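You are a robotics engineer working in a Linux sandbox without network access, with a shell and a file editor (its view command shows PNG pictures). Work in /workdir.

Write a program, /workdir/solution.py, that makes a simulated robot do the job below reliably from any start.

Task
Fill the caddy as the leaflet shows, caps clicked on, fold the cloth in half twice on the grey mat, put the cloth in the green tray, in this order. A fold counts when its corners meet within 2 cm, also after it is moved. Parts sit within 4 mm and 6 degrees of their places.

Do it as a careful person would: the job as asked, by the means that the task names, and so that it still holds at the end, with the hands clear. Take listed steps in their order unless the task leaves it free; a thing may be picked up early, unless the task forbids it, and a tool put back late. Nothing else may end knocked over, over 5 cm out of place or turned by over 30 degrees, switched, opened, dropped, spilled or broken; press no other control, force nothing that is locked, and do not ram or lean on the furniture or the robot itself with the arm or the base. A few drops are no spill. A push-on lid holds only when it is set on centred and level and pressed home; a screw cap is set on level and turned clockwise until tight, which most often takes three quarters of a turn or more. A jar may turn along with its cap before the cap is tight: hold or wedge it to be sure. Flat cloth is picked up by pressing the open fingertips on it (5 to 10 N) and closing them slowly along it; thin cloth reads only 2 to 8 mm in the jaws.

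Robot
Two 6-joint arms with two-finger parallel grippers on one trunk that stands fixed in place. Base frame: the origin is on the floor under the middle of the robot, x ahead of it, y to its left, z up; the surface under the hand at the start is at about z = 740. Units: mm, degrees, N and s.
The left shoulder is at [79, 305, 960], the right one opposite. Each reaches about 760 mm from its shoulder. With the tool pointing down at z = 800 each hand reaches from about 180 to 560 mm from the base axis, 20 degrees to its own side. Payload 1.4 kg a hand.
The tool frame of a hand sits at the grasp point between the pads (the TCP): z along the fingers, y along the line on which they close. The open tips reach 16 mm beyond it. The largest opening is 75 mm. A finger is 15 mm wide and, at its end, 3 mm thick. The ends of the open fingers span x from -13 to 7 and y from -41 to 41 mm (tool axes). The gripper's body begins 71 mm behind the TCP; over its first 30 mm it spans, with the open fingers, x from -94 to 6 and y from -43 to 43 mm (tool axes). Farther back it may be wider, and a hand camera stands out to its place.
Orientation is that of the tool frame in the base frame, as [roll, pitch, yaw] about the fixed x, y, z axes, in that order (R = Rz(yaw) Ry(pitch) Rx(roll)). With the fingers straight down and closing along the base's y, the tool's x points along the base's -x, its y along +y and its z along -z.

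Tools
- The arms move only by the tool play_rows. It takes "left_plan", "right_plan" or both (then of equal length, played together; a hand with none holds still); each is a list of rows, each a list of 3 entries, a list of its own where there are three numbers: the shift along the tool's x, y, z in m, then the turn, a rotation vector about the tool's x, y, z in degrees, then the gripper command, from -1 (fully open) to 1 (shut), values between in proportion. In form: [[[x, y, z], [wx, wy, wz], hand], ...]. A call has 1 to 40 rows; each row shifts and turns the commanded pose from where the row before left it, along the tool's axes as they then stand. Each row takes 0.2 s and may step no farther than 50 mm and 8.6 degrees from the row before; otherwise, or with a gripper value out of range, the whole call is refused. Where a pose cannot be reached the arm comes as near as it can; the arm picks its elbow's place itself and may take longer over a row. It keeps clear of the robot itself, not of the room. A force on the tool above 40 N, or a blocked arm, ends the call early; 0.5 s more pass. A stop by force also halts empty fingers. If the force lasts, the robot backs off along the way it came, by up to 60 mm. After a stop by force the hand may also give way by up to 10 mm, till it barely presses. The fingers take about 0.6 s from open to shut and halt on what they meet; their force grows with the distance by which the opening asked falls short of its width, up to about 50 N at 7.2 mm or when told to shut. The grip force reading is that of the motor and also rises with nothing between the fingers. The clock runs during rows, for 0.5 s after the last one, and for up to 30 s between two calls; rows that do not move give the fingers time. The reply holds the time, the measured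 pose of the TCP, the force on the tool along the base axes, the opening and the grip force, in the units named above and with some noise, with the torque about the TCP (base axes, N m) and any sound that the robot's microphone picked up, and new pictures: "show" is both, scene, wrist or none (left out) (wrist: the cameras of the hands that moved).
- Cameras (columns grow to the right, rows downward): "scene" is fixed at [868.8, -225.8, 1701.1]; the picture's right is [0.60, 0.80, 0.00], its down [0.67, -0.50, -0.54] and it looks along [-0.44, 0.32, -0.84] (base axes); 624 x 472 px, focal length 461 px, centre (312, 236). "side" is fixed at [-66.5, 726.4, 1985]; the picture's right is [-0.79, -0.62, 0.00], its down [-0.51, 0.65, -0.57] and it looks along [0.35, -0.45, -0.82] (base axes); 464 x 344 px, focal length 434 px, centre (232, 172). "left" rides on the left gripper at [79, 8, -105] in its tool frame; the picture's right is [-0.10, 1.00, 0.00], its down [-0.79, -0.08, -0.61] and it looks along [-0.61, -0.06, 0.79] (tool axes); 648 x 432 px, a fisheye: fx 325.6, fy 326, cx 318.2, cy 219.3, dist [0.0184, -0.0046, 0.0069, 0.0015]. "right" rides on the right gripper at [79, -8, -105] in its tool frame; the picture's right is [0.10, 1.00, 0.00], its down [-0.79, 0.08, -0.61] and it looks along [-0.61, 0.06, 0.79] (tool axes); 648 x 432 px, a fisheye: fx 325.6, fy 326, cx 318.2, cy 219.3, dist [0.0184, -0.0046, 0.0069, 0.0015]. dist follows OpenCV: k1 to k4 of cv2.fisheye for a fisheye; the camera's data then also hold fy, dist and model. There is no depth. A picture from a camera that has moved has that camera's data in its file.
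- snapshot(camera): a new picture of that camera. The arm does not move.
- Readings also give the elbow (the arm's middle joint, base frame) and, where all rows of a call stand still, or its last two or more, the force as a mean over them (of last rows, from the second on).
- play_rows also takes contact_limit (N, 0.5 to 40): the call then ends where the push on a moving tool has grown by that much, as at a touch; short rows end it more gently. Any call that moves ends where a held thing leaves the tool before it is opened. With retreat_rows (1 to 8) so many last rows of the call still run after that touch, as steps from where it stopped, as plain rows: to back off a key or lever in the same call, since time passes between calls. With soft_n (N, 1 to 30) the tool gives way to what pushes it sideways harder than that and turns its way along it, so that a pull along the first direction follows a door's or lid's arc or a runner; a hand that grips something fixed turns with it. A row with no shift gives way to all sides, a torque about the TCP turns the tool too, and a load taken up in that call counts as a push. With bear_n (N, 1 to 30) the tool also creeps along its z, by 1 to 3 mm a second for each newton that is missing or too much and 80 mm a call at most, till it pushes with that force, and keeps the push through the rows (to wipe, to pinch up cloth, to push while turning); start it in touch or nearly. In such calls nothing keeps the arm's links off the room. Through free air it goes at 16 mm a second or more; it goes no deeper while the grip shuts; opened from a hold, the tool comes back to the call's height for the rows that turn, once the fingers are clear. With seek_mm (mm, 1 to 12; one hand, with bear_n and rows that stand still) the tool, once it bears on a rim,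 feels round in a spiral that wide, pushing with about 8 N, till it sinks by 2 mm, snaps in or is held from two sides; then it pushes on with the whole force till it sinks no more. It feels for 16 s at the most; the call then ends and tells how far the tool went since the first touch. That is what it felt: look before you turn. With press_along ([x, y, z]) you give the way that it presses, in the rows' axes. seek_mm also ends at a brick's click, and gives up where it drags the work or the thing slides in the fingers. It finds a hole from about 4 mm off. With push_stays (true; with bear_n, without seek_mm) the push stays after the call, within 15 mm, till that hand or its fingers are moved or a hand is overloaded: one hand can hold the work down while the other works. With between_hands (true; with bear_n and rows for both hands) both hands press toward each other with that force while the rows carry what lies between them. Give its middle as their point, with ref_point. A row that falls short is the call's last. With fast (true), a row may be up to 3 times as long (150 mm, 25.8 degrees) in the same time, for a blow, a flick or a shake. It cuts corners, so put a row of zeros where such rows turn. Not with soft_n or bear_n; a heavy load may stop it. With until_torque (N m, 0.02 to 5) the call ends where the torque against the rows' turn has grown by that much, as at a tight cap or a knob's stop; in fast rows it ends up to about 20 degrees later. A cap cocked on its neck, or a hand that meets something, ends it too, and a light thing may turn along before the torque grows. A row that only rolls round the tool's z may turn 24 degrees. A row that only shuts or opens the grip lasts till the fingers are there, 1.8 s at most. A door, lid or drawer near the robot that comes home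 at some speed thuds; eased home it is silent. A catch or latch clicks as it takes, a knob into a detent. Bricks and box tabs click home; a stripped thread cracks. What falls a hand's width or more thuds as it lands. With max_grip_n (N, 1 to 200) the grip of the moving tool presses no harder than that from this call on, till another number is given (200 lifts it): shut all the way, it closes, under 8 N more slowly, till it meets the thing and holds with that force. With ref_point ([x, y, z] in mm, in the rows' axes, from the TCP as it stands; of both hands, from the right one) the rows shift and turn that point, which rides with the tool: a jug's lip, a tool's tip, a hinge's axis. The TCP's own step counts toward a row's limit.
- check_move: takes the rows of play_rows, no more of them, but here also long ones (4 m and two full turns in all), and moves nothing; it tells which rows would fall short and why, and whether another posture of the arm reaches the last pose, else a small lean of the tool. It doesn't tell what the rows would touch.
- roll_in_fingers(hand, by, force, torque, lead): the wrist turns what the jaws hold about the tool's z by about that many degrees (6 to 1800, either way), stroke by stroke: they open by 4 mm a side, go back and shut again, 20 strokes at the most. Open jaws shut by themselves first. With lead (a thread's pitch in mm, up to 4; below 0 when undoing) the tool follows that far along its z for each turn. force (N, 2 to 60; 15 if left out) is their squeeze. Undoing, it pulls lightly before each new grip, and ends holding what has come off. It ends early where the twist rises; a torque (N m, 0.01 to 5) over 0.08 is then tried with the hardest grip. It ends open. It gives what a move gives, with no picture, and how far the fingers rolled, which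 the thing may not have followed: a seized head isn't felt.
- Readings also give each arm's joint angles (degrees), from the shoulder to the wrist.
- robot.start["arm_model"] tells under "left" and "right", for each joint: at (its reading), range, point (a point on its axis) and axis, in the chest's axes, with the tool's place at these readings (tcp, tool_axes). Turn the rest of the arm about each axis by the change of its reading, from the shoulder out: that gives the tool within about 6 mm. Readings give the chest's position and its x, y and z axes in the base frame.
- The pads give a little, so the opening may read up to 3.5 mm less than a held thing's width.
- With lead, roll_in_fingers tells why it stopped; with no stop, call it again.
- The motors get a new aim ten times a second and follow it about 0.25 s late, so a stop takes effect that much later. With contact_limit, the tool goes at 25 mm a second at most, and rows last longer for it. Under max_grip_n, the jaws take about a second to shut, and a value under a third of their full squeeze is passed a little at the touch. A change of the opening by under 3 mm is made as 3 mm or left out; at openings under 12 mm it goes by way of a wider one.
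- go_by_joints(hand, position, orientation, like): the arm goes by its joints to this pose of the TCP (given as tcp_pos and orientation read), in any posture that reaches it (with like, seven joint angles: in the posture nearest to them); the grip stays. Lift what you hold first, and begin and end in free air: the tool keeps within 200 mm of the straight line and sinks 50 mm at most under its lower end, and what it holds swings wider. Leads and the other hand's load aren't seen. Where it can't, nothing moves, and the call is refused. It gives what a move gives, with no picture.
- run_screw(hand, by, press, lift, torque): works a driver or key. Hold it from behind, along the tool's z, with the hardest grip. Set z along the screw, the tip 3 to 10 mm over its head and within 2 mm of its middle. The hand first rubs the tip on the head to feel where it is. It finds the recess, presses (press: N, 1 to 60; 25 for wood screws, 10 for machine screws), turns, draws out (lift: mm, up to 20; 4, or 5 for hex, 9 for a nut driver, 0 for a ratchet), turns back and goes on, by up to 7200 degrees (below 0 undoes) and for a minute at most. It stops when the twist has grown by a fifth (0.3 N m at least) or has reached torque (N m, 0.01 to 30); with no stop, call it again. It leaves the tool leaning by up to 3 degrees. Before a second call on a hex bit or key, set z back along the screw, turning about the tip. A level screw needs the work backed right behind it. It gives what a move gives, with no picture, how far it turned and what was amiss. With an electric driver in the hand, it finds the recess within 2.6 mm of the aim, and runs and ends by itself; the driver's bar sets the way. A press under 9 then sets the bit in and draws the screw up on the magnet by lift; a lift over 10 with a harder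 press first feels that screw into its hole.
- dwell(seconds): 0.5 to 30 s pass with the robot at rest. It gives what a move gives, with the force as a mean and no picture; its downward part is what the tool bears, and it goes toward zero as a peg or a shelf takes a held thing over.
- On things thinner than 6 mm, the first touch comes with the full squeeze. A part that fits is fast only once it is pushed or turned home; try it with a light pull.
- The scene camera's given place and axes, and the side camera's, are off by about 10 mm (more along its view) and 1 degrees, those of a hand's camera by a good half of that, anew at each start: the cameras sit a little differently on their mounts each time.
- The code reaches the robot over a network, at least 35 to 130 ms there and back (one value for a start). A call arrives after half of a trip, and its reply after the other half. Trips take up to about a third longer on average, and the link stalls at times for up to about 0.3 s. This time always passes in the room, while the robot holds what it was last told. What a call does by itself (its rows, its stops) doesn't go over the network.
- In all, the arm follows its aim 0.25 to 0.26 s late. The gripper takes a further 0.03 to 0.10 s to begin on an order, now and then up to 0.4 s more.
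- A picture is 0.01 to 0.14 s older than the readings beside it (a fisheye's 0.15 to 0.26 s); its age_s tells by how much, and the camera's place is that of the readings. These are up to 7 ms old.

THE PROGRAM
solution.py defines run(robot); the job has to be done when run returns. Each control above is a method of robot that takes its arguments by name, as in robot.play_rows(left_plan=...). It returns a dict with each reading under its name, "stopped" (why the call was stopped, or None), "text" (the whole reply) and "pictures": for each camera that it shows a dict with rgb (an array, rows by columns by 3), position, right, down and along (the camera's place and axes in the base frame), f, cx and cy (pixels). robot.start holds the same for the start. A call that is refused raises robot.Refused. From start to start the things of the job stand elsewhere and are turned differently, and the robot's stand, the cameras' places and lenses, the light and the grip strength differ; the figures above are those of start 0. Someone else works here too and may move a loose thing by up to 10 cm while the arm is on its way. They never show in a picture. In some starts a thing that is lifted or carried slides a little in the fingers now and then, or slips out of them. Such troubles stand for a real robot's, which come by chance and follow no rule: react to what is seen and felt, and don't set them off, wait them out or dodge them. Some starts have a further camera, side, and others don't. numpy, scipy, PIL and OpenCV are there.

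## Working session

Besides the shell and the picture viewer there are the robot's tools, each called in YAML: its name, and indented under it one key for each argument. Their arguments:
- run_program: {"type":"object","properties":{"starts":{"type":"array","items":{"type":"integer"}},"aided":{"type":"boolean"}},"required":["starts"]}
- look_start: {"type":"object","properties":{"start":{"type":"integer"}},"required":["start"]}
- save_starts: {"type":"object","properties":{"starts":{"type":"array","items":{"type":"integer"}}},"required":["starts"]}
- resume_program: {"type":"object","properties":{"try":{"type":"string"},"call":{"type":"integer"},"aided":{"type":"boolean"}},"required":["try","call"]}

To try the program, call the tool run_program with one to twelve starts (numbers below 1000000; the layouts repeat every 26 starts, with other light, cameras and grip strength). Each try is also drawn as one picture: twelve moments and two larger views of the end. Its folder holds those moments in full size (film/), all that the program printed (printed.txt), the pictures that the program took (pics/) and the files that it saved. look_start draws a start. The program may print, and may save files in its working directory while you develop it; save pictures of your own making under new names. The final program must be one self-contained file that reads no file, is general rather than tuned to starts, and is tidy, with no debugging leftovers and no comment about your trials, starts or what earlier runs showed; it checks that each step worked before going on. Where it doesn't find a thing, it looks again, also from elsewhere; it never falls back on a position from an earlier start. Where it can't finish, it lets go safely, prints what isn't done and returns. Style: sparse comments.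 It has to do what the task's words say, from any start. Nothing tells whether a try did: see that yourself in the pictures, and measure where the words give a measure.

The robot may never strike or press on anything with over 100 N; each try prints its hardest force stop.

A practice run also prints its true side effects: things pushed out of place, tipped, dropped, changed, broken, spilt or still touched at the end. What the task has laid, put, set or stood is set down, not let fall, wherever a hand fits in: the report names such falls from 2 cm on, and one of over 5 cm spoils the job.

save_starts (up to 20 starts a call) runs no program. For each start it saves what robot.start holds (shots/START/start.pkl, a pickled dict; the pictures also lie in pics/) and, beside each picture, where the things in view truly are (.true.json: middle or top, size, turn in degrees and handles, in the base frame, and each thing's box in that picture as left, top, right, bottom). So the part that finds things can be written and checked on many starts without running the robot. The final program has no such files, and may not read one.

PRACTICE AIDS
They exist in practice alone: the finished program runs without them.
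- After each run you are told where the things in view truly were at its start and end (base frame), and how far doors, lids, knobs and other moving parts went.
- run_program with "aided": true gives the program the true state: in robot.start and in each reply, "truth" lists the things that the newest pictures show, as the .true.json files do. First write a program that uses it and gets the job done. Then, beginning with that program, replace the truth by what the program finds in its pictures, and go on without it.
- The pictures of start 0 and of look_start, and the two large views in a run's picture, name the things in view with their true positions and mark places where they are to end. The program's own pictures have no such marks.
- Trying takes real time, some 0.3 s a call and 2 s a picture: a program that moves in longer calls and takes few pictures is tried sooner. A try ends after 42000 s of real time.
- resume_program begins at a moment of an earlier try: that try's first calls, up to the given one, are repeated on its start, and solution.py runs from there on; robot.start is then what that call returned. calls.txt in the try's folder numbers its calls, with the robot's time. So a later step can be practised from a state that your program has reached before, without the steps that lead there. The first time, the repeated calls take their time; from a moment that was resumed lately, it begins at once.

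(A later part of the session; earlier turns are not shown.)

View /workdir/tmp/a.png

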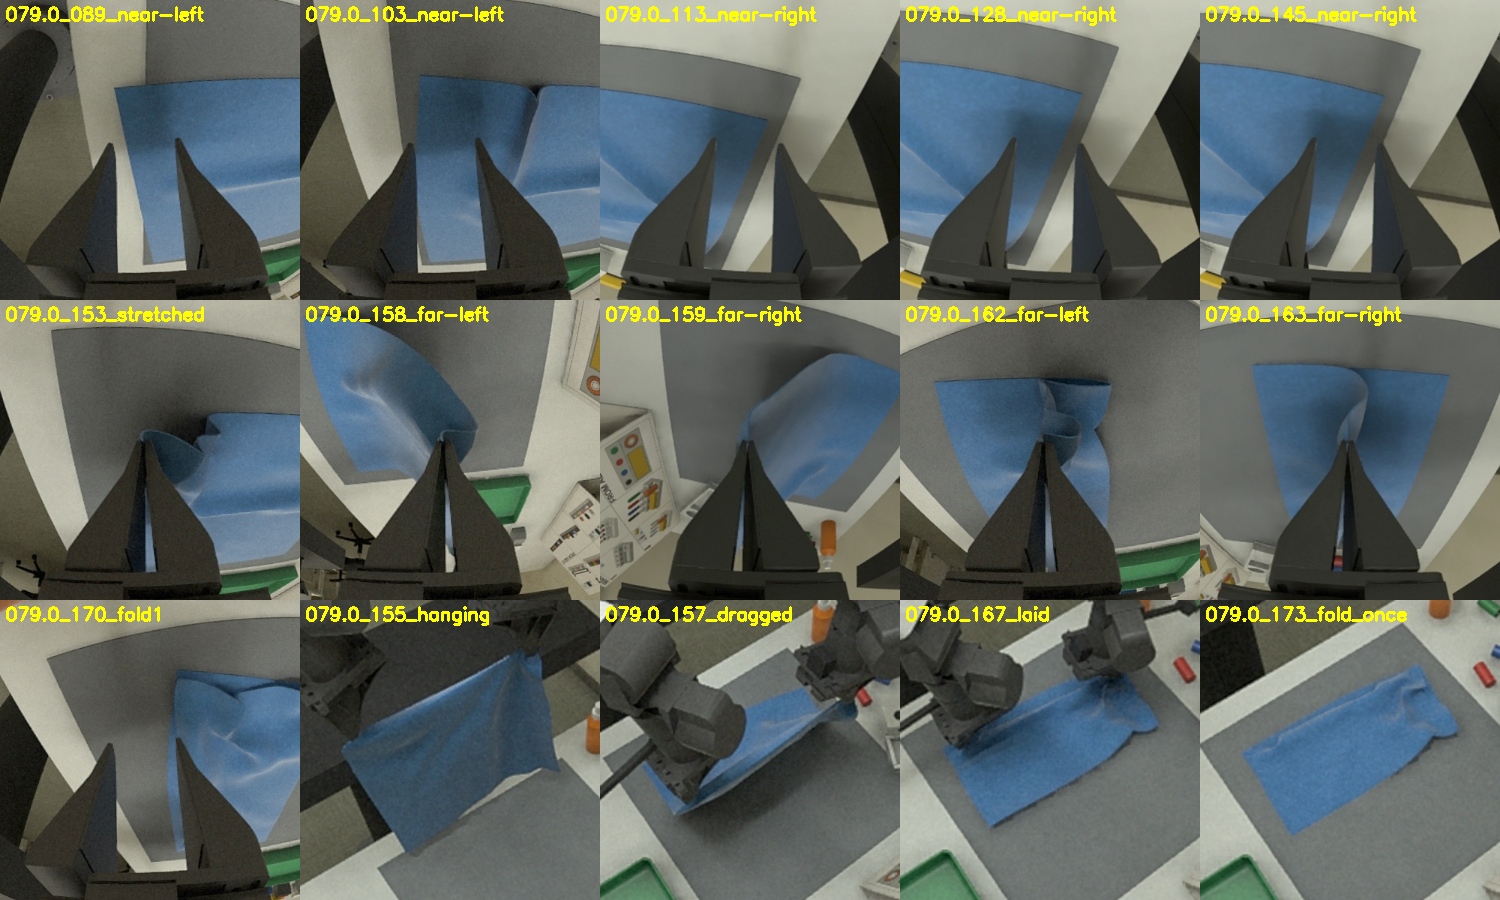

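```bash
cd /workdir && cat tr.py | head -30; python3 tr.py 079_start0 right 114 126; python3 tr.py 079_start0 left 90 101; ./cs.sh 075 | cut -c1-200
```

```text
import sys,off,numpy as np
np.set_printoptions(precision=0,suppress=True,linewidth=200)
side=sys.argv[2]; lo,hi=map(int,sys.argv[3:5])
for n,name,kw,r in off.load('runs/%s/log.pkl'%sys.argv[1]):
    if lo<=n<=hi and name!='snapshot':
        c=[t for t in r.get('truth') or [] if t['name']=='cloth']
        print(n,np.array(r[side+'_tcp_pos']),np.array(r[side+'_orientation']),r[side+'_grip_width'],*(np.array(c[0]['own_corners'])-[0,0,742] if c else []))
114 [ 328. -124.  797.] [179.   6. -78.] 0.0 [335. 185.  16.] [ 306. -107.    1.] [615. -91.   1.] [580. 196.   1.]
115 [368. -98. 801.] [177.   6. -79.] 0.0 [335. 185.  16.] [ 306. -107.    1.] [615. -91.   1.] [580. 196.   1.]
116 [365. -98. 772.] [177.   6. -79.] 0.0 [335. 185.  16.] [ 306. -107.    1.] [615. -91.   1.] [580. 196.   1.]
117 [367. -99. 770.] [177.   6. -79.] 0.0 [335. 185.  16.] [ 306. -107.    1.] [615. -91.   1.] [580. 196.   1.]
118 [368. -99. 760.] [176.   5. -79.] 0.0 [335. 185.  16.] [ 306. -107.    1.] [615. -91.   1.] [580. 196.   1.]
119 [367. -98. 760.] [176.   5. -79.] 0.0 [335. 185.  16.] [ 306. -107.    1.] [615. -91.   1.] [580. 196.   1.]
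120 [368. -98. 760.] [175.   5. -80.] 0.0 [335. 185.  16.] [ 306. -107.    1.] [615. -91.   1.] [580. 196.   1.]
121 [369. -98. 760.] [174.   5. -81.] 0.0 [335. 185.  16.] [ 306. -107.    1.] [615. -91.   1.] [580. 196.   1.]
122 [370. -98. 760.] [173.   5. -81.] 0.0 [335. 185.  16.] [ 306. -107.    1.] [615. -91.   1.] [580. 196.   1.]
123 [370. -98. 760.] [172.   5. -82.] 0.0 [335. 185.  16.] [ 306. -107.    1.] [615. -91.   1.] [580. 196.   1.]
124 [369. -98. 761.] [172.   5. -82.] 0.0 [335. 185.  16.] [ 306. -107.    1.] [615. -91.   1.] [580. 196.   1.]
125 [371. -98. 796.] [172.   5. -82.] 0.0 [335. 185.  16.] [ 306. -107.    1.] [615. -91.   1.] [580. 196.   1.]
126 [371. -98. 797.] [172.   5. -82.] 35.1 [335. 185.  16.] [ 306. -107.    1.] [615. -91.   1.] [580. 196.   1.]
90 [287. 149. 800.] [173.   9.  97.] 0.0 [273. 169.  -1.] [ 312. -134.    1.] [617. -90.   1.] [580. 196.   1.]
91 [332. 158. 802.] [179.   9.  98.] 0.0 [273. 169.  -1.] [ 312. -134.    1.] [617. -90.   1.] [580. 196.   1.]
92 [329. 156. 772.] [179.   9.  98.] 0.0 [273. 169.  -1.] [ 312. -134.    1.] [617. -90.   1.] [580. 196.   1.]
93 [330. 155. 762.] [180.   8.  98.] 0.0 [273. 169.  -1.] [ 312. -134.    1.] [617. -90.   1.] [580. 196.   1.]
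94 [330. 155. 761.] [180.   8.  98.] 0.0 [273. 169.  -1.] [ 312. -134.    1.] [617. -90.   1.] [580. 196.   1.]
95 [337. 161. 760.] [-175.    9.  103.] 0.0 [275. 171.  -1.] [ 312. -134.    1.] [617. -90.   1.] [580. 196.   1.]
96 [356. 167. 760.] [-173.    9.  108.] 0.0 [293. 179.   1.] [ 310. -130.    1.] [617. -90.   1.] [580. 196.   1.]
97 [363. 167. 760.] [-173.    8.  108.] 0.0 [300. 182.   1.] [ 309. -128.    1.] [616. -90.   1.] [580. 196.   1.]
98 [375. 166. 760.] [-175.    9.  108.] 0.0 [313. 185.   1.] [ 308. -124.    1.] [616. -90.   1.] [580. 196.   1.]
99 [375. 166. 761.] [-175.    9.  108.] 0.0 [313. 185.   1.] [ 308. -124.    1.] [616. -90.   1.] [580. 196.   1.]
100 [376. 167. 797.] [-175.    9.  108.] 0.0 [311. 185.   1.] [ 308. -124.    1.] [616. -90.   1.] [580. 196.   1.]
101 [376. 167. 798.] [-175.    9.  108.] 35.1 [311. 185.   1.] [ 308. -124.    1.] [616. -90.   1.] [580. 196.   1.]
== runs/075_start3
VARIANT {'cycles': [{}, {'hang': 1}, {'pitch': 20}]}
start 172 2, -3, 2| -17, -1, 3| -12, -15, 5| SPREAD 20 top 27 72.0 39.8 
{}
 pitch 0.0 camera toward tip False
over 175 2, -3, 2| -17, -1, 3| -12, -15, 5| SPREAD 20 top 27 75.0 39.8 
pinched 182 5, -8, 18| -3, -17, 17| -8, -23, 23| SPREAD 33 top 44 5.0 39.8 
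 z [61. 60. 65. 30.]
lifted 184 -3, -2, 31| -12, -11, 30| -17, -17, 35| SPREAD 42 top 92 5.0 39.8 
released 188 2, -8, 23| -11, -12, 13| -6, -19, 30| SPREAD 36 top 53 59.6 39.8 
{'hang': 1}
 pitch 0.0 camera toward tip False
over 191 2, -8, 23| -11, -12, 13| -6, -19, 30| SPREAD 36 top 53 74.8 39.8  pinch left tilt 2 z -0.2 -1.4 -> -1.2 inner slid -40.3 opening 5.0
pinched 198 2, 2, 11| -4, -1, -9| -8, -5, 1| SPREAD 21 top 61 5.0 39.8 
 z [82. 61. 73. 71.]
lifted 200 3, 2, 11| -4, -1,-10| -7, -5, 2| SPREAD 22 top 88 5.0 39.8 
hang 202 3, 2, 11| -4, -2, -9| -6, -5, 7| SPREAD 22 top 243 5.0 39.8 
released 207 9, -7, 8| -6, -7, 7| -2, -21, 11| SPREAD 24 top 39 59.6 39.8 
{'pitch': 20}
 pitch 21.0 camera toward tip False
over 210 9, -7, 8| -6, -7, 7| -2, -21, 11| SPREAD 24 top 39 74.8 39.8  pinch left tilt 20 z -0.3 -1.5 -> -1.4 inner slid -30.6 opening 5.9
pinched 219 19, -2, 6| 7, -6, 14| 2, -15, 36| SPREAD 39 top 50 6.2 39.8 
 z [51. 59. 82. 40.]
lifted 221 13, 2, 11| 2, -3, 19| -3, -12, 42| SPREAD 44 top 93 6.2 39.8 
released 225 19, -5, 3| 3, -4, 9| 5, -14, 21| SPREAD 26 top 39 59.9 39.8 
```

```bash
cd /workdir && sed -n 1,75p src/j_hands.py; cat dev/rec.py; cat dev/dbg.py | head -60
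```

```text
SIGHT = unit([-.3, 0, .95])
SQUEEZE = {MARKER: 30, CAP: 30, BOTTLE: 20, ERASER: 25, CADDY: 40}
TIPPED = 12.
END_FOR_END = Pose(CAP_LENGTH * UP, rot(1, 180))
ON_TABLE, IN_CADDY = [6, 6, 1, .4, .4, 6], [1.5, 1.5, 1.5, 1.5, 1.5, 1]
GRIPPED, SLID = [1.5, .7, .6, .5, .8, .5], [4, .7, 2, 1, 5, 1]


class Hands(Planner):
    """Finds, takes and puts down rigid things."""

    def gaze(self, spot, distance=220., skip=(), along_=None, arms=None, near=None, unlike=()):
        """A picture of a spot: from above, or at a slant along a given direction; and not like earlier views."""
        draw = lambda low, high: self.chance.uniform(low, high, 4000)
        for farthest, arm in product((1.7, 2.4), arms or self.arms):
            R = aim(draw(-130, 130), draw(-40, 65), draw(-40, 40))
            rays, far = R @ SIGHT, draw(farthest / 2, farthest)
            eyes = spot - (distance * far)[:, None] * rays
            q = arm.joints(Pose(eyes - R @ arm.mount.p, R))
            angle = 5 * (1 + rays[:, 2]) if along_ is None else 8 * np.abs(np.abs(rays @ along_) - .75)
            cost = (norm((q - arm.q) * EFFORT) / 70 if near is None else norm((q - near) * EFFORT) / 15) + 2 * far + angle
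            cost += sum(8 * np.maximum(1 - norm(rays - unit(spot - view.pose.p)) / .7, 0) for view in unlike)
            good = np.nonzero((slack(q) > 5) & (rays[:, 2] < -.45) & (q[:, 1] > -30))[0]
            good = good[np.argsort(cost[good])][:250]
            if len(good):
                self.park(self.other(arm))
                good = good[gap(self.obstacles(arm) + self.other(arm).solids(), arm.balls(q[good], OPEN, arm.load())) > 22]
                sights = spot - rays[good, None] * np.arange(25., 300, 5)[:, None]
                cost[good] += 4 * (gap(self.scenery(skip), np.dstack([sights, np.zeros(sights.shape[:2])])) < 15)
            if len(good):
                self.travel(arm, q[good[cost[good].argmin()]])
                if not arm.held:
                    arm.grip = -1.
                return self.look(arm)
        raise Stuck('no camera can be brought to look there')

    def blockers(self, thing, view):
        held = view.arm.held
        return self.scenery([thing]) + ([solid.at(view.tool * view.arm.hold) for solid in held.shape.solids] if held else [])

    def alike(self, thing):
        return [solid for other in self.markers + self.caps if other is not thing and other.colour == thing.colour for solid in other.solids()]

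    def refit(self, thing, view, reaches=(14, 8, 4, 2), least=.5, hidden_counts=False):
        """Corrects the pose of a thing from a picture; tells whether it was seen there."""
        spread = IN_CADDY if thing.base else ON_TABLE
        pose, score = fit(thing.shape, thing.pose, [view], spread, reaches, self.blockers(thing, view), about=thing.middle())
        self.note('refit', thing, pose, score)  # dev
        if score > least:
            self.shift(thing, pose)
        return score > least or hidden_counts and score < 0

    def inspect(self, thing, unlike=()):
        return self.gaze(thing.middle(), 200., [thing], thing.pose.R[:, 2] if thing.shape is CAP else None, unlike=unlike)

    def find(self, thing):
        """Looks at a thing where it was last seen; failing that, ever wider around."""
        views, last = [], thing.pose and thing.middle()
        for _ in range(3 * bool(thing.pose)):
            views.append(self.inspect(thing, views))
            if self.refit(thing, views[-1], least=.6):
                return views[-1]
            self.locate(thing, views)
        sweeps = [(self.left, self.on_mat(0, 330), 8, 200), (self.left, self.on_mat(0, 100), 8, 200), (self.right, self.on_mat(0, -250), 8, 200)]
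        for sweep in [(view.arm, last, 5, 90) for view in views[:1]] + sweeps[::-1 if thing is self.tray else 1]:
            if self.locate(thing, self.tour(*sweep)) and self.refit(thing, view := self.inspect(thing)):
                return view
        raise Lost(f'the {thing.name} was not found')

    def facing(self, cap, view):
        """Above zero where the cap's pose starts at its open end, which looks dark."""
        eye = cap.pose.inv().carry(view.pose.p[None])[0]
        end = CAP_LENGTH * (eye[2] > CAP_LENGTH / 2)
        level = lambda points: sample(view.colour, view.pixels(cap.pose.carry(np.array(points, float)))).max(1) + .005
        centre = np.percentile(level(np.concatenate([circle(0, 0, end, radius, 8) for radius in (1.5, 3.5, 5.5)])), 15)
import pickle, time, os, traceback, glob, io
np.set_printoptions(precision=1, suppress=True, linewidth=200)
class Rec:
    def __init__(self, robot, n0=0):
        self._r = robot; self.n = n0; self.start = robot.start; self.Refused = robot.Refused
        self._f = open('log.pkl', 'wb'); self._t = open('text.txt', 'w'); self.truth = {}; self.last = robot.start
        self._save('start', {}, robot.start)
    def _save(self, name, kw, r):
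        r2 = dict(r)
        r2['pictures'] = {k: {**{a: b for a, b in v.items() if a != 'rgb'}, 'png': cv2.imencode('.png', v['rgb'])[1]} for k, v in r.get('pictures', {}).items()} if name == 'start' else list(r.get('pictures', {}))
        pickle.dump((self.n, name, kw, r2), self._f); self._f.flush()
        for t in r.get('truth') or []:
            o = self.truth.get(t['name']); self.truth[t['name']] = t; c = lambda t: np.array(t.get('centre') or t.get('top') or [0, 0, 0], float)
            if o and norm(c(t) - c(o)) > 7 and abs(c(t)[2] - c(o)[2]) < 2 and t['name'] != 'cloth' and c(t)[2] < 812: log('   JUMP', self.n, t['name'], c(o), c(t))
        extra = [l for l in r.get('text', '').split('\n') if l and not l.startswith(('left_', 'right_', 'chest', 'clock', 'left joints', 'right joints'))]
        print(self.n, name, {k: (len(v) if k.endswith('plan') else v) for k, v in kw.items()}, r.get('clock'), r.get('stopped'), extra, file=self._t, flush=True)
    def __getattr__(self, name):
        f = getattr(self._r, name)
        def g(**kw):
            self.n += 1
            r = f(**kw); self._save(name, kw, r)
            if 'clock' in r and name != 'check_move': self.last = r
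            return r
        return g
_out = []
def log(*a):
    if not _out: _out.append(open('out.txt', 'w'))
    print(*a, file=_out[0], flush=True)
Solid.pad = 0.
def _png(b): return cv2.imdecode(b, 1)
def _blank(c): return c.__new__(c)
class _P(pickle.Pickler):
    def __init__(s, f):
        super().__init__(f); s.names = {id(v): k for k, v in globals().items() if isinstance(v, (type, Shape)) and k[0] != '_' or k in ('_png', '_blank')}
    def persistent_id(s, o):
        if isinstance(o, Rec): return 'robot'
        if isinstance(o, View) : o.__dict__.pop('colour', None); o.__dict__.pop('dullness', None); o.__dict__.pop('clear', None)
        return s.names.get(id(o))
def dump(o, path):
    with open(path, 'wb') as f: _P(f).dump(o)
def undump(path, robot=None):
    class U(pickle.Unpickler):
        def persistent_load(s, k): return robot if k == 'robot' else globals()[k]
    return U(open(path, 'rb')).load()
def checkpoint(bench, tag=''):
    r = bench.robot
    dump(bench.__dict__, 'ck_%d_%s_%s.pkl' % (r.n, tag, r.last.get('clock'))); log('checkpoint', r.n, tag)
def restore(cls, robot):
    st = robot.start; best = None
    for f in sorted(glob.glob('/workdir/runs/' + open('/workdir/tmp/from').read().strip() + '*/ck_*.pkl')):
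        if abs(float(f[:-4].split('_')[-1]) - st['clock']) > 15: continue
        d = undump(f, robot)
        miss = sum(np.abs(a.q - joints_of(st, a.side)).max() for a in d['arms']) + abs(float(f[:-4].split('_')[-1]) - st['clock']) - 9 * (os.path.exists('/workdir/tmp/from') and '/' + open('/workdir/tmp/from').read().strip() in f)
        if best is None or miss <= best[0]: best = miss, f, d
    b = cls.__new__(cls); b.__dict__.update(best[2]); robot.n = int(os.path.basename(best[1]).split('_')[1]); log('restored', best[1], best[0])
    return b
TRUE_NAME = {'caddy': 'marker caddy', 'eraser': 'board eraser', 'bottle': 'board spray bottle'}
TRUE_MID = {id(CADDY): 23, id(ERASER): 15.5, id(BOTTLE): 58, id(MARKER): 64, id(CAP): 20, id(TRAY): 4}
def _true(self, thing):
    T = self.robot.truth; t = T.get(TRUE_NAME.get(thing.name, thing.name.replace(' cap', ' marker cap'))); m = T.get('grey mat')
    if t is None or m is None: return None
    return (self.mat * flat(m['top'][0], m['top'][1], MAT).inv()).carry(np.array([t.get('centre') or t['top']], float))[0], t
def _note(self, tag, thing, pose, score=0):
    t = _true(self, thing); c = (pose * Pose(TRUE_MID[id(thing.shape)] * UP)).p
    log('   ', tag, thing.name, '%.2f' % score, 'moved', c - (thing.pose * Pose(TRUE_MID[id(thing.shape)] * UP)).p, *(('err', c - t[0], 'tilt', t[1].get('tilt')) if t else ()))
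def _crop(self, view, spot, tag):
    cv2.imwrite('c_%03d_%s.jpg' % (self.robot.n, tag), view.rgb[..., ::-1])
def _desc(self, st):
    q = st.arm.joints(st.tool); return '%s tilt %.0f q5 %.0f q6 %.0f' % (st.arm.side, np.degrees(np.arccos(-st.tool.R[2, 2])), q[4], q[5])
def _shot(self, tag, cam='scene'):
    r = self.robot.snapshot(camera=cam); cv2.imwrite('s_%03d_%s.png' % (self.robot.n, tag), r['pictures'][cam]['rgb'][..., ::-1])
Motion.note, Motion.crop, Motion.desc, Motion.shot, Motion.true = _note, _crop, _desc, _shot, _true
Motion.mark = lambda self, tag: checkpoint(self, tag.replace(' ', '-'))
_look, _states = Motion.look, []
def _logged_look(self, arm):
    v = _look(self, arm)
    if not _states: _states.append(open('states.pkl', 'wb'))
    pickle.dump((self.robot.n, arm.side, [(a.q, a.opening, a.held and a.held.name, a.hold and (a.hold.p, a.hold.R)) for a in self.arms],
                 {t.name: (t.pose.p, t.pose.R, t.base and t.base.name) for t in self.things if t.pose}, self.robot.truth.get('cloth')), _states[0]); _states[0].flush()
    return v
Motion.look = _logged_look
```

```bash
cd /workdir && cat src/h_survey.py; grep -n "def cloth_outline" -A28 src/f_things.py; grep -n "def corners_of" -A22 src/f_things.py; python3 - <<'E'
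import json,glob
d=json.load(open(glob.glob('shots/3/*scene*.true.json')[0] if glob.glob('shots/3/*scene*.true.json') else glob.glob('shots/3/pics/*scene*.true.json')[0]))
for t in (d if isinstance(d,list) else d.get('things',d)):
    if 'cloth' in str(t)[:60] or 'tray' in str(t)[:60] or 'mat' in str(t)[:30]: print(t)
E
```

```text
def spot_cloth(picture):
    """Rough place of the cloth in a picture of a fixed camera."""
    red, green, blue = np.moveaxis(picture['rgb'].astype(float), -1, 0)
    count, _, stats, centres = cv2.connectedComponentsWithStats(np.uint8((blue > 1.5 * red) & (blue > 1.1 * green) & (blue > 50)))
    if count < 2 or stats[1:, 4].max() < (picture['f'] / 15) ** 2:
        return None
    u, v = (centres[1 + stats[1:, 4].argmax()] - [picture['cx'], picture['cy']]) / picture['f']
    ray = np.array(picture['along']) + u * np.array(picture['right']) + v * np.array(picture['down'])
    return picture['position'] + ray * (MAT - picture['position'][2]) / ray[2]


class Survey(Motion):
    """Calibrates the arms and keeps track of what is on the table."""

    def outlooks(self, arm, centre, count, scatter=140.):
        """Joint angles, unlike one another, at which the hand's camera looks down on a part of the table."""
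        draw = lambda low, high: self.chance.uniform(low, high, 8000)
        tools = Pose(np.c_[draw(260, 620), centre[1] + draw(-260, 260), draw(925, 1060)], aim(draw(-70, 70), draw(-20, 45), draw(-25, 25)))
        q, eye, ray = arm.joints(tools), (tools * arm.mount).p, tools.R @ unit([-.45, 0, .9])
        miss = norm((eye + ray * ((TABLE - eye[:, 2:]) / ray[:, 2:]) - centre)[:, :2])
        good = np.nonzero((slack(q) > 6) & (ray[:, 2] < -.4) & (q[:, 1] > -25))[0]
        good = good[np.argsort(miss[good])][:600]
        good = good[gap(self.obstacles(arm) + self.other(arm).solids(), arm.balls(q[good], OPEN, arm.load())) > 25]
        q = q[good[:max(np.sum(miss[good] < scatter), 3 * count)]]
        picked = [0]
        while len(picked) < min(count, len(q)):
            picked.append(int(norm((q[:, None] - q[picked]) * [1.5, 1, 1, 1, 1.5, .7]).min(1).argmax()))
        return list(q[picked]) if len(q) else []

    def tour(self, arm, centre, count, scatter=140.):
        self.park(self.other(arm))
        stops, views = self.outlooks(arm, centre, count, scatter), []
        while stops:
            self.travel(arm, stops.pop(int(np.argmin([norm(q - arm.q) for q in stops]))))
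            views.append(self.look(arm))
        return views

    def calibrate(self):
        self.fixtures = [box(170, 2000, -2000, 2000, 0, 875)]
        self.park(self.right)
        self.park(self.left)
        cameras = [name for name in ('scene', 'side') if name in self.robot.start['pictures']]
        spots = (spot_cloth(self.robot.snapshot(camera=name)['pictures'][name]) for name in cameras * 2)
        middle = next((spot for spot in spots if spot is not None), None)
        if middle is None:
            raise Stuck('the cloth was not found')
        self.fixtures += [box(765, 2000, -2000, 2000, 0, 2000), box(-2000, 2000, middle[1] + 640, 2000, 0, 2000)]
        self.mat, self.views, self.landmarks = None, {}, []
        for arm, side in ((self.left, 230), (self.right, -120)):
            for attempt in range(3):
                self.views[arm] = self.tour(arm, middle + [40, side, 0], 18 + 4 * attempt, 160)
                calibration = Calibration(arm, self.views[arm])
                try:
                    self.mat = calibration.solve(self.mat)
                    break
                except Stuck:
                    calibration.undo()
            else:
                raise Stuck(f'the {arm.side} camera could not be calibrated')
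            self.landmarks += list(calibration.landmarks())

    def on_mat(self, x, y, z=0.):
        return self.mat.carry(np.array([[x, y, z]], float))[0]

    def locate(self, thing, views):
        """Searches the views for a thing; tells whether it was found."""
        x, y, _ = self.mat.p
        grid = Map(x - 300, x + 400, y - 560, y + 60, 4) if thing.shape is TRAY else Map(x - 290, x + 310, y - 150, y + 590, 2)
        contents = [other for other in self.things if thing in (other.base, other.base and other.base.base)]
        best, others = (None, .55), self.scenery([thing] + contents)
        for guess in guesses(thing, views, grid, [marker.colour for marker in self.markers if marker.base]):
            middle = (guess * Pose(thing.shape.middle)).p
            near = sorted((view for view in views if view.sees(middle[None])[0]), key=lambda view: norm(view.pose.p - middle))
            riders = [solid.at(guess * thing.pose.inv()) for other in contents for solid in other.solids()]
            found = fit(thing.shape, guess, near[:6], [10, 10, 3, 1, 1, 10], others=others + riders, about=middle)
            if found[1] > best[1] and gap(others, carry_balls(found[0], thing.shape.balls)) > -6:
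                best = found
        if best[0]:
            self.shift(thing, best[0])
            thing.base = None
        return best[0] is not None

    def shift(self, thing, pose):
        """Moves a thing, with all that sits in it."""
        for other in self.things:
            if other.base is thing:
                self.shift(other, pose * thing.pose.inv() * other.pose)
        thing.pose = pose

    def furnish(self):
        self.mat = self.mat * flat(0, 0, 0, -90 * round(bearing(self.mat.R[:, 0]) / 90))
        self.caddy, self.tray = Thing('caddy', CADDY), Thing('tray', TRAY, 'green')
        self.bottle, self.eraser = Thing('bottle', BOTTLE, 'orange'), Thing('eraser', ERASER, 'yellow')
        self.markers = [Thing(ink + ' marker', MARKER, ink) for ink in INKS]
        self.caps = [Thing(ink + ' cap', CAP, ink) for ink in INKS]
        self.things = [self.caddy, self.tray, self.bottle, self.eraser] + self.markers + self.caps
        points = np.array(self.landmarks)
        points = points[(points[:, 2] > TABLE + 20) & (self.mat.inv().carry(points)[:, 0] > MAT_HALF)]
        self.fixtures = [box(-2000, 2000, -2000, 2000, 0, TABLE), box(-2000, 2000, 760, 2000, -800, 1300).at(self.mat)] + boards(points, self.chance)
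        for thing in self.things:
            self.locate(thing, self.views[self.right if thing is self.tray else self.left])
        for marker in self.markers:
            if marker.pose:
                level = flat(*marker.pose.p[:2], TABLE, bearing(marker.pose.R[:, 2]))
                self.fixtures += [box(start, end, -24, 24, 0, 10).at(level) for start, end in RACK_BARS]
218:def cloth_outline(views, grid, z):
219-    """Points round the cloth as seen from above, if it lies at that height; and which of them border on the unseen."""
220-    layers = tint(grid.layers(views, z), 'cloth')
221-    blue = np.uint8(cv2.GaussianBlur(np.float32(consensus(layers, 1.)), (3, 3), 0) > .5)
222-    blue = cv2.morphologyEx(blue, cv2.MORPH_OPEN, np.ones((3, 3), np.uint8))
223-    contour = max(cv2.findContours(blue, cv2.RETR_EXTERNAL, cv2.CHAIN_APPROX_NONE)[0], key=cv2.contourArea, default=None)
224-    if contour is None or cv2.contourArea(contour) * grid.step ** 2 < 5000:
225-        raise Stuck('the cloth was not found')
226-    unseen = cv2.dilate(np.uint8(np.isnan(layers).all(0)), np.ones((5, 5), np.uint8))
227-    return grid.corner + grid.step * contour[:, 0, ::-1], unseen[contour[:, 0, 1], contour[:, 0, 0]] > 0
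228-
229-
230-def area(polygon):
231-    x, y = polygon[..., 0], polygon[..., 1]
232-    return np.sum(x * np.roll(y, -1, -1) - y * np.roll(x, -1, -1), -1) / 2
233-
234-
235-def corners_of(outline):
236-    """The four points of an outline that enclose the most, anticlockwise."""
237-    hull = cv2.approxPolyDP(cv2.convexHull(np.float32(outline)), 1., True)[:, 0]
238-    fours = hull[list(combinations(range(len(hull)), 4))]
239-    return np.float64(fours[area(fours).argmax()])
235:def corners_of(outline):
236-    """The four points of an outline that enclose the most, anticlockwise."""
237-    hull = cv2.approxPolyDP(cv2.convexHull(np.float32(outline)), 1., True)[:, 0]
238-    fours = hull[list(combinations(range(len(hull)), 4))]
239-    return np.float64(fours[area(fours).argmax()])
{'name': 'cloth', 'centre': [473.0, -29.0, 744.0], 'corners': [[598.0, 139.0, 743.0], [293.0, 92.0, 743.0], [351.0, -208.0, 743.0], [652.0, -145.0, 743.0]], 'top_z': 758.0, 'own_corners': [[293.0, 92.0, 743.0], [351.0, -208.0, 743.0], [652.0, -145.0, 743.0], [598.0, 139.0, 743.0]], 'lies_open': 0.99, 'box': [206, 171, 371, 285]}
{'name': 'grey mat', 'top': [484.0, -5.0, 742.0], 'size': [380.0, 380.0], 'yaw': -90.0}
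{'name': 'tray', 'top': [680.0, -327.0, 744.0], 'size': [197.0, 197.0], 'yaw': -90.0}
```

```bash
cd /workdir && ./cv.sh 5 '079_start3/v_1[3-6]*' '079_start3/s_1*' && python3 tr.py 079_start3 left 137 158
```

```text
137 [344.  98. 760.] [-179.    8.  104.] 2.2 [340. 108.   7.] [ 369. -189.    1.] [ 632. -172.    1.] [599. 135.   1.]
138 [357. 105. 791.] [-179.   10.  104.] 2.2 [352. 113.  40.] [ 381. -192.   25.] [ 632. -172.    1.] [599. 135.   1.]
139 [357. 105. 791.] [-179.   10.  104.] 2.2 [352. 113.  40.] [ 381. -192.   25.] [ 632. -172.    1.] [599. 135.   1.]
140 [ 346.  141. 1070.] [173.  18.  88.] 2.2 [345. 146. 320.] [ 343. -157.  308.] [ 371. -172.   36.] [358. 135.  37.]
142 [553. 139. 939.] [170.   9.  89.] 2.2 [554. 145. 188.] [ 552. -156.  177.] [ 386. -173.    1.] [383. 135.   1.]
144 [553. 139. 939.] [170.   9.  89.] 2.2 [554. 145. 188.] [ 552. -156.  177.] [ 386. -173.    1.] [383. 135.   1.]
145 [553. 139. 939.] [170.   9.  89.] 2.2 [554. 145. 188.] [ 552. -156.  177.] [ 386. -173.    1.] [383. 135.   1.]
146 [527. 127. 886.] [180.   9.  92.] 2.2 [526. 135. 134.] [ 529. -166.  119.] [ 386. -173.    1.] [385. 135.   1.]
147 [468. 125. 820.] [-178.    9.   92.] 2.2 [467. 134.  69.] [ 470. -167.   51.] [ 386. -173.    1.] [385. 135.   1.]
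148 [468. 125. 819.] [-178.    9.   92.] 2.2 [467. 134.  69.] [ 470. -167.   52.] [ 386. -173.    1.] [385. 135.   1.]
149 [468. 125. 819.] [-178.    9.   92.] 2.2 [467. 134.  69.] [ 470. -167.   52.] [ 386. -173.    1.] [385. 135.   1.]
150 [411. 124. 766.] [-178.    9.   91.] 2.2 [411. 134.  16.] [ 416. -160.    2.] [ 386. -173.    1.] [385. 135.   1.]
151 [412. 124. 766.] [-178.    9.   91.] 2.2 [411. 134.  16.] [ 416. -160.    2.] [ 386. -173.    1.] [385. 135.   1.]
152 [410. 124. 766.] [-178.    8.   91.] 2.2 [410. 134.  16.] [ 416. -160.    2.] [ 386. -173.    1.] [385. 135.   1.]
153 [410. 124. 766.] [-178.    8.   91.] 2.2 [410. 134.  16.] [ 415. -159.    2.] [ 386. -173.    1.] [385. 135.   1.]
154 [410. 124. 766.] [-178.    8.   91.] 2.2 [410. 134.  16.] [ 413. -160.    2.] [ 386. -173.    1.] [385. 135.   1.]
156 [391. 125. 765.] [-177.    8.   91.] 36.1 [388. 121.  10.] [ 403. -155.    2.] [ 386. -173.    1.] [385. 135.   1.]
157 [362. 126. 812.] [-177.    8.   91.] 36.1 [387. 120.  10.] [ 403. -154.    2.] [ 386. -173.    1.] [385. 135.   1.]
158 [362. 127. 812.] [-177.    8.   92.] 36.1 [387. 120.  10.] [ 403. -154.    2.] [ 386. -173.    1.] [385. 135.   1.]
```

View /workdir/tmp/a.png

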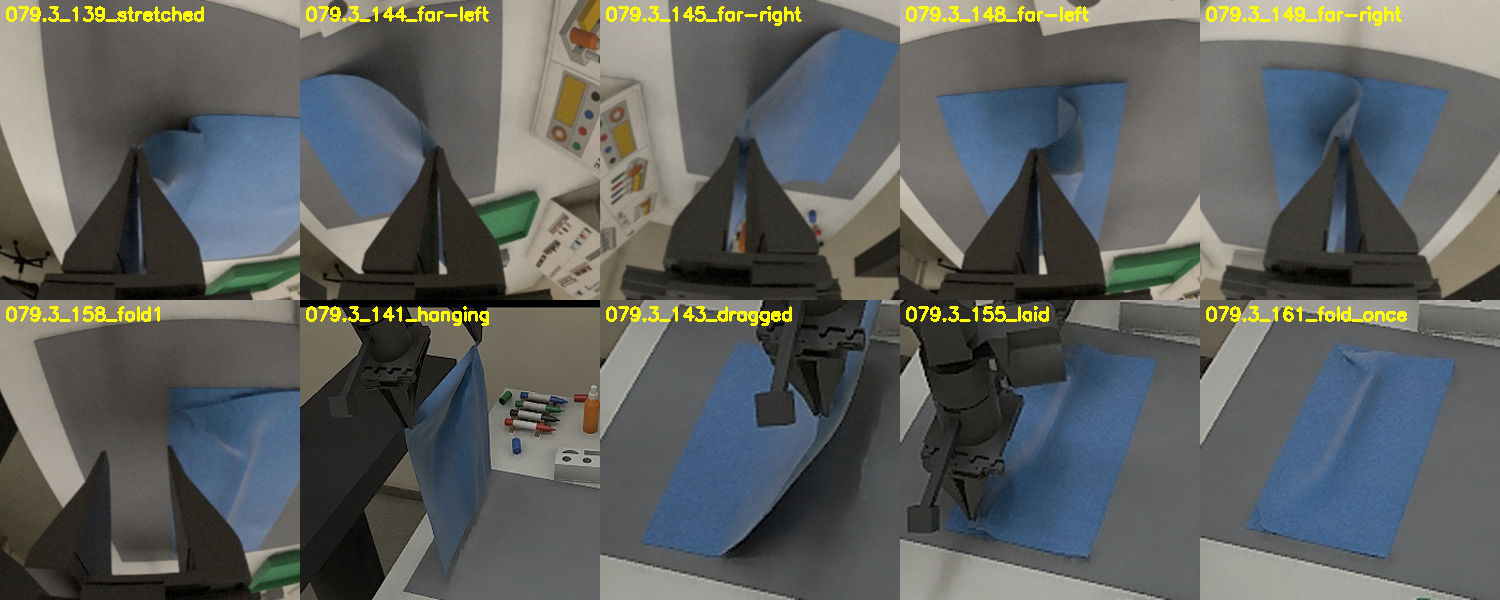

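```bash
cd /workdir
cp src/m_cloth.py dev/old2_m_cloth.txt; cp src/l_pinch.py dev/old2_l_pinch.txt
python3 - <<'E'
from ed import *
block('src/l_pinch.py', '    def scoop(', '    def smooth(', '''    def scoop(self, arm, tool, way, force=8., gap=0., side=2.):
        """The inner finger holds the cloth down while the outer one sweeps the edge up against it; tells whether that caught it.

        Where the outer one meets the mat's edge, the inner one does the rest."""
        self.touch(arm, tool, side * way - force * UP)
        self.fingers(arm, way)  # dev
        grounds = [self.ground(self.tip(arm) + (step - arm.opening / 2) * way) for step in range(int(arm.opening))]
        free = np.argmax(np.r_[np.diff(grounds) > 0, True])
        widths = np.r_[np.linspace(arm.opening, 13, int(arm.opening / K('rate', 6))), gap]
        closed = arm.opening - np.r_[widths[1:], gap, gap]
        orders = arm.order + np.outer(np.minimum(closed, free) - closed / 2, self.sideways(arm, way))
        with suppress(Slipped):
            self.play({arm: orders}, [arm.grip] + [jaw(width) for width in widths[1:]] + [jaw(gap)])
        self.fingers(arm, way)  # dev
        arm.grasp = self.tip(arm)
        with suppress(Slipped):
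            self.relax(arm)
        return arm.opening > HELD

    def unscoop(self, ways, width, force=3.):
        """The inner fingers pin the cloth while the outer ones open, so that its edges fall back."""
        points = {arm: fingertip(arm.tool().R) for arm in ways}
        self.play({arm: np.linspace(arm.order, self.bearing_on(arm, -force * UP, points[arm]), 3)[1:] for arm in ways})
        self.tell('pinned', None, self.look(list(ways)[0]))  # dev
        widths = np.linspace(13, width, int(width / 6))
        self.play({arm: arm.order + np.outer(np.r_[widths, width, width] - arm.opening, self.sideways(arm, -way / 2)) for arm, way in ways.items()},
                  [1.] + [jaw(width) for width in widths] + [jaw(width)])

''')
block('src/m_cloth.py', '    def take_corner(', '    def folder(', '''    def inward(self, arm, ahead):
        """The line on which a hand closes at its near corner."""
        return rot(2, -HAND[arm.side] * K('skew', 45)) @ ahead

    def take_corner(self, arm, corner, ahead, depth):
        """Scoops up a near corner; returns its place and whether it is held."""
        outward, way = HAND[arm.side] * np.cross(UP, ahead), self.inward(arm, ahead)
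        place = lambda: self.astride(arm, corner - K('inset', 0) * outward, way, -HAND[arm.side], depth, 1, 8, K('out1', 6))
        self.hover(arm, place(), depth + K('out1', 6))
        view = self.look(arm)
        seen = cloth_corner([view], corner, -ahead, outward, self.ground(corner) + 1)
        self.tell('near ' + arm.side, seen, view)  # dev
        corner = corner if seen is None else seen
        return corner, self.scoop(arm, place(), way, K('force1', 9), K('gap1', 0))

    def take_corners(self, quad):
        """Each hand takes a near corner and they pull the edge between them taut; returns how far from that edge each holds the cloth."""
        left = unit(quad[0] - quad[1])
        ahead, corners, pleats = np.cross(left, UP), dict(zip(self.arms, quad)), {}
        for attempt in range(5):
            for arm in [arm for arm in self.arms if arm not in pleats]:
                depth = K('h', SHALLOW) + 3 * attempt
                corners[arm], held = self.take_corner(arm, corners[arm], ahead, depth)
                if held:
                    pleats[arm] = np.abs(depth * self.inward(arm, np.array([1., 0, 0])) - HAND[arm.side] * K('inset', 0) * np.array([0, 1., 0]))
                else:
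                    self.rise(arm)
            if len(pleats) == 2:
                down = {arm: arm.tool() for arm in self.arms}
                spare = max(SIDE - sum(pleats.values())[1] + K('pull', 15) - (self.left.grasp - self.right.grasp) @ left, 0)
                with suppress(Slipped):
                    self.carry({arm: [down[arm].shifted(30 * UP + 10 * ahead + HAND[arm.side] * left * shift) for shift in (0, spare / 2)] for arm in self.arms}, free=False)
                log('   pleats', np.array(list(pleats.values())).ravel(), 'span %.0f +%.0f -> %.0f' % ((self.left.grasp - self.right.grasp) @ left, spare, (self.tip(self.left) - self.tip(self.right)) @ left))  # dev
                self.tell('stretched', None, self.look(self.left))  # dev
                pleats = {arm: pleat for arm, pleat in pleats.items() if arm.opening > HELD}
                if len(pleats) == 2:
                    return pleats
                self.carry({arm: [down[arm].shifted((3 if arm in pleats else 30) * UP)] for arm in self.arms})
        raise Stuck('a corner of the cloth could not be picked up')

    def fold_once(self):
        """Both hands lift the cloth by two corners, trail its lower edge on the near part of the mat and lay the corners on that edge."""
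        quad = self.quad(self.mat.p, MAT + 2)
        pleats = self.take_corners(quad)
        span = norm(self.tip(self.left) - self.tip(self.right)) + K('taut', 4)
        ahead, left = self.mat.R[:, 0], self.mat.R[:, 1]
        middle = self.on_mat(max(345 - self.mat.p[0], -165), np.clip(-self.mat.p[1] / 2, -22, 22))
        spots = lambda back, up: {arm: middle + HAND[arm.side] * left * span / 2 + (back + pleats[arm][0]) * ahead + up * UP for arm in self.arms}
        poses = lambda *vias, lean=0: {arm: [self.posture(arm, spots(*via)[arm], self.inward(arm, ahead), -HAND[arm.side], lean=lean, pitch=8)[0] for via in vias] for arm in self.arms}
        self.carry(poses((20, 150), (-20, 260), (-60, 315)), free=False)
        self.tell('hanging'); self.shot('hanging')  # dev
        self.carry(poses((-28, 272), (22, 250), (82, 220), (K('drag', 150), 185)), free=False)
        corners = {arm: middle + HAND[arm.side] * left * SIDE / 2 for arm in self.arms}
        for back, up, radius in ((120, 130, 70), (60, 62, 0), (K('short', 0), 8, 25)):
            for arm in self.arms * (radius > 0):
                view = self.look(arm)
                seen = cloth_corner([view], corners[arm], -ahead, HAND[arm.side] * left, MAT + 1, radius)
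                corners[arm] = corners[arm] if seen is None else seen
            left = unit(corners[self.left] - corners[self.right])
            ahead, middle = np.cross(left, UP), sum(corners.values()) / 2
            self.carry(poses((back, up), lean=K('lean1', -6) * (up < 20)), free=False)
        span -= K('taut', 4)
        for arm in self.arms:
            self.settle(arm, spots(back, 5)[arm], TIP, 1.5, 2)
        self.tell('laid')  # dev
        self.unscoop({arm: self.inward(arm, ahead) for arm in self.arms}, K('wide1', 42), K('pin', 3))
        self.tell('opened', None, self.look(self.left)); self.tell('opened', None, self.look(self.right))  # dev
        for arm in self.arms:
            self.relax(arm)
            self.rise(arm, 45)
        self.ends = corners
        self.tell('fold1', None, self.look(self.left)); self.tell('fold1', None, self.look(self.right))  # dev

''')
sub('dev/cdbg.py', "f = '/workdir/tmp/variant'; k = int(open(f).read()); open(f, 'w').write(str(k + 1)); _K.update(V[k % len(V)]); log('VARIANT', _K)",
"""k = 0
    while True:
        try: os.mkdir('/workdir/tmp/lock/%d' % k); break
        except FileExistsError: k += 1
    _K.update(V[k % len(V)]); log('VARIANT', _K)""")
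E
cat > var.sh <<'E'
#!/bin/bash
# var.sh FROM 'variants' builds...
echo "$1" > tmp/from; echo "$2" > tmp/variants; rm -rf tmp/lock; mkdir tmp/lock; shift 2; python3 build.py "$@"
E
chmod +x var.sh; grep -n "def relax" -A8 src/j_hands.py; cat ed.py; ls runs/079_start*/ck* runs/076_start*/ck*
./var.sh 079 "[dict(steps=['fold_once']),dict(steps=['fold_once'],skew=0,inset=8)]" dbg cdbg cgo; grep -n "def pick_variant" -A8 solution.py
```

```text
89:    def relax(self, arm):
90-        self.play({arm: np.linspace(arm.order, arm.q, 4)[1:]})
91-        arm.lead[:] = 0
92-
93-    def take(self, thing, stance):
94-        arm, planned = stance.arm, thing.pose
95-        self.park(self.other(arm))
96-        arm.grip = jaw(stance.opening)
97-        self.travel(arm, arm.joints(stance.tool.shifted(stance.way)))
def sub(f,a,b):
    f='/workdir/'+f;s=open(f).read();assert s.count(a)==1,(f,a,s.count(a));open(f,'w').write(s.replace(a,b))
def block(f,start,end,new):
    f='/workdir/'+f;s=open(f).read();i=s.index(start);j=s.index(end,i) if end else len(s);open(f,'w').write(s[:i]+new+s[j:])
runs/076_start3/ck_76_cal_143.8.pkl
runs/076_start4/ck_124_fold-once_276.4.pkl
runs/076_start4/ck_152_fold-again_334.6.pkl
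runs/076_start4/ck_76_cal_151.8.pkl
runs/079_start0/ck_173_fold-once_322.5.pkl
runs/079_start0/ck_76_cal_144.5.pkl
runs/079_start23/ck_76_cal_140.9.pkl
runs/079_start3/ck_161_fold-once_307.4.pkl
runs/079_start3/ck_76_cal_144.3.pkl
2245:def pick_variant():
2246-    V = eval(open('/workdir/tmp/variants').read()); k = 0
2247-    while True:
2248-        try: os.mkdir('/workdir/tmp/lock/%d' % k); break
2249-        except FileExistsError: k += 1
2250-    _K.update(V[k % len(V)]); log('VARIANT', _K)
2251-
2252-
2253-
```

resume_program:
  try: "079_start3"
  call: 76
  aided: true

```text
start 3: the program ran to its end; ended at 271 s after 57 calls; force stops 0; side effects: none; picture: runs/080_start3/film.png
truly, at the start (base frame, mm): marker caddy middle [557.0, 248.0, 763.0], turned -171.0 degrees; black marker middle [373.0, 397.0, 755.0], turned -90.0 degrees; blue marker middle [373.0, 485.0, 755.0], turned -90.0 degrees; red marker middle [373.0, 355.0, 755.0], turned -90.0 degrees; green marker middle [373.0, 441.0, 755.0], turned -90.0 degrees; board eraser middle [669.0, 444.0, 755.0], turned 115.0 degrees; board spray bottle middle [512.0, 400.0, 798.0], turned -144.0 degrees; black marker cap middle [531.0, 483.0, 750.0], turned 92.0 degrees; blue marker cap middle [363.0, 272.0, 750.0], turned -70.0 degrees; red marker cap middle [464.0, 522.0, 750.0], turned -166.0 degrees; green marker cap middle [273.0, 469.0, 750.0], turned 80.0 degrees; cloth middle [473.0, -29.0, 744.0], its own corners [[293.0, 92.0, 743.0], [351.0, -208.0, 743.0], [652.0, -145.0, 743.0], [598.0, 139.0, 743.0]], 99% lying open; grey mat top [484.0, -5.0, 742.0], turned -90.0 degrees; tray top [680.0, -327.0, 744.0], turned -90.0 degrees
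truly, at the end (base frame, mm): marker caddy middle [557.0, 248.0, 763.0], turned -171.0 degrees; black marker middle [373.0, 397.0, 755.0], turned -90.0 degrees; blue marker middle [373.0, 485.0, 755.0], turned -90.0 degrees; red marker middle [373.0, 355.0, 755.0], turned -90.0 degrees; green marker middle [373.0, 441.0, 755.0], turned -90.0 degrees; board eraser middle [669.0, 444.0, 755.0], turned 115.0 degrees; board spray bottle middle [512.0, 400.0, 798.0], turned -144.0 degrees; black marker cap middle [531.0, 483.0, 750.0], turned 92.0 degrees; blue marker cap middle [363.0, 272.0, 750.0], turned -70.0 degrees; red marker cap middle [464.0, 522.0, 750.0], turned -166.0 degrees; green marker cap middle [273.0, 469.0, 750.0], turned 80.0 degrees; cloth middle [453.0, -22.0, 744.0], its own corners [[380.0, 122.0, 745.0], [400.0, -164.0, 745.0], [389.0, -179.0, 743.0], [374.0, 129.0, 743.0]], 52% lying open; grey mat top [484.0, -5.0, 742.0], turned -90.0 degrees; tray top [680.0, -327.0, 744.0], turned -90.0 degrees
calls 133 real 315
```

resume_program:
  try: "079_start3"
  call: 76
  aided: true

```text
start 3: the program ran to its end; ended at 291 s after 70 calls; force stops 0; side effects: none; picture: runs/081_start3/film.png
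truly, at the start (base frame, mm): marker caddy middle [557.0, 248.0, 763.0], turned -171.0 degrees; black marker middle [373.0, 397.0, 755.0], turned -90.0 degrees; blue marker middle [373.0, 485.0, 755.0], turned -90.0 degrees; red marker middle [373.0, 355.0, 755.0], turned -90.0 degrees; green marker middle [373.0, 441.0, 755.0], turned -90.0 degrees; board eraser middle [669.0, 444.0, 755.0], turned 115.0 degrees; board spray bottle middle [512.0, 400.0, 798.0], turned -144.0 degrees; black marker cap middle [531.0, 483.0, 750.0], turned 92.0 degrees; blue marker cap middle [363.0, 272.0, 750.0], turned -70.0 degrees; red marker cap middle [464.0, 522.0, 750.0], turned -166.0 degrees; green marker cap middle [273.0, 469.0, 750.0], turned 80.0 degrees; cloth middle [473.0, -29.0, 744.0], its own corners [[293.0, 92.0, 743.0], [351.0, -208.0, 743.0], [652.0, -145.0, 743.0], [598.0, 139.0, 743.0]], 99% lying open; grey mat top [484.0, -5.0, 742.0], turned -90.0 degrees; tray top [680.0, -327.0, 744.0], turned -90.0 degrees
truly, at the end (base frame, mm): marker caddy middle [557.0, 248.0, 763.0], turned -171.0 degrees; black marker middle [373.0, 397.0, 755.0], turned -90.0 degrees; blue marker middle [373.0, 485.0, 755.0], turned -90.0 degrees; red marker middle [373.0, 355.0, 755.0], turned -90.0 degrees; green marker middle [373.0, 441.0, 755.0], turned -90.0 degrees; board eraser middle [669.0, 444.0, 755.0], turned 115.0 degrees; board spray bottle middle [512.0, 400.0, 798.0], turned -144.0 degrees; black marker cap middle [531.0, 483.0, 750.0], turned 92.0 degrees; blue marker cap middle [363.0, 272.0, 750.0], turned -70.0 degrees; red marker cap middle [464.0, 522.0, 750.0], turned -166.0 degrees; green marker cap middle [273.0, 469.0, 750.0], turned 80.0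 degrees; cloth middle [451.0, -14.0, 745.0], its own corners [[381.0, 132.0, 745.0], [416.0, -167.0, 758.0], [396.0, -164.0, 743.0], [365.0, 138.0, 743.0]], 53% lying open; grey mat top [484.0, -5.0, 742.0], turned -90.0 degrees; tray top [680.0, -327.0, 744.0], turned -90.0 degrees
calls 146 real 410
```

```bash
cd /workdir && ./cs.sh '08[01]' && ./cv.sh 8 '08[01]_start3/v_1*'
```

```text
== runs/080_start3
VARIANT {'steps': ['fold_once']} sides 4 [303.6 306.3 289.1 307.8] near 0.5,-2.2 pinch left tilt 10 z -1.9 0.6 -> 1.5 inner slid -12.7 opening 13.4 near -0.0,-0.0 pinch right tilt 10 z -1.9 0.8 -> 0.4 inner slid -12.7 opening 2.2 pleats [19.8 19.8 0. 19.8 19.8 0. ] span 275 +8 -> 273
stretched 107 -264, -68, 32| -276, -38, 30| 273 305 top 43 1.4 2.2 
hanging 108 -20, -1,291| -14, 34,278| 272 307 top 325 1.4 2.2 
laid 119 20, -19, 5| 18, 18, 3| 271 308 top 21 1.4 2.2 
pinned 121 20, -19, 4| 18, 18, 2| 271 308 top 21 1.4 2.2 
opened 123 15, -8, 3| 16, 17, 1| 283 308 top 17 41.7 42.3 
opened 124 15, -8, 3| 16, 17, 1| 283 308 top 17 41.7 42.3 
fold1 129 6, -7, 2| 11, 15, 2| 287 308 top 15 41.7 42.3 
fold1 130 6, -7, 2| 11, 15, 2| 287 308 top 15 41.7 42.3 
== runs/081_start3
VARIANT {'steps': ['fold_once'], 'skew': 0, 'inset': 8} sides 4 [303.6 306.3 289.1 307.8] near 0.8,-1.6 pinch left tilt 10 z -2.6 0.2 -> 0.9 inner slid -20.2 opening 6.4 near -1.4,0.6 pinch right tilt 10 z -2.2 0.3 -> -0.5 inner slid -13.5 opening 5.6 pleats [28. 8. 0. 28. 8. 0.] span 288 +19 -> 295
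stretched 106 -278, -44, 43| -278, -64, 33| 312 293 top 46 1.7 0.6  near 0.1,1.8 pinch right tilt 11 z -2.2 0.2 -> -0.2 inner slid -4.3 opening 3.1
 pleats [28. 8. 0. 31. 8. 0.] span 285 +22 -> 293
stretched 118 -273, -44, 45| -260, -39, 40| 306 308 top 49 1.7 2.0 
hanging 119 32, 14,295| -25, 10,297| 304 306 top 325 1.4 2.0 
laid 132 32, 5, 13| 30, 4, 16| 304 303 top 20 1.4 2.0 
pinned 134 33, 5, 12| 31, 5, 14| 303 303 top 20 1.4 2.0 
opened 136 18, -7, 1| 26, 13, 10| 285 304 top 20 41.7 42.3 
opened 137 18, -7, 1| 26, 13, 10| 285 304 top 20 41.7 42.3 
fold1 142 16, -6, 2| 20, -3, 15| 301 304 top 20 41.7 42.3 
fold1 143 16, -6, 2| 20, -3, 15| 301 304 top 20 41.7 42.3 
```

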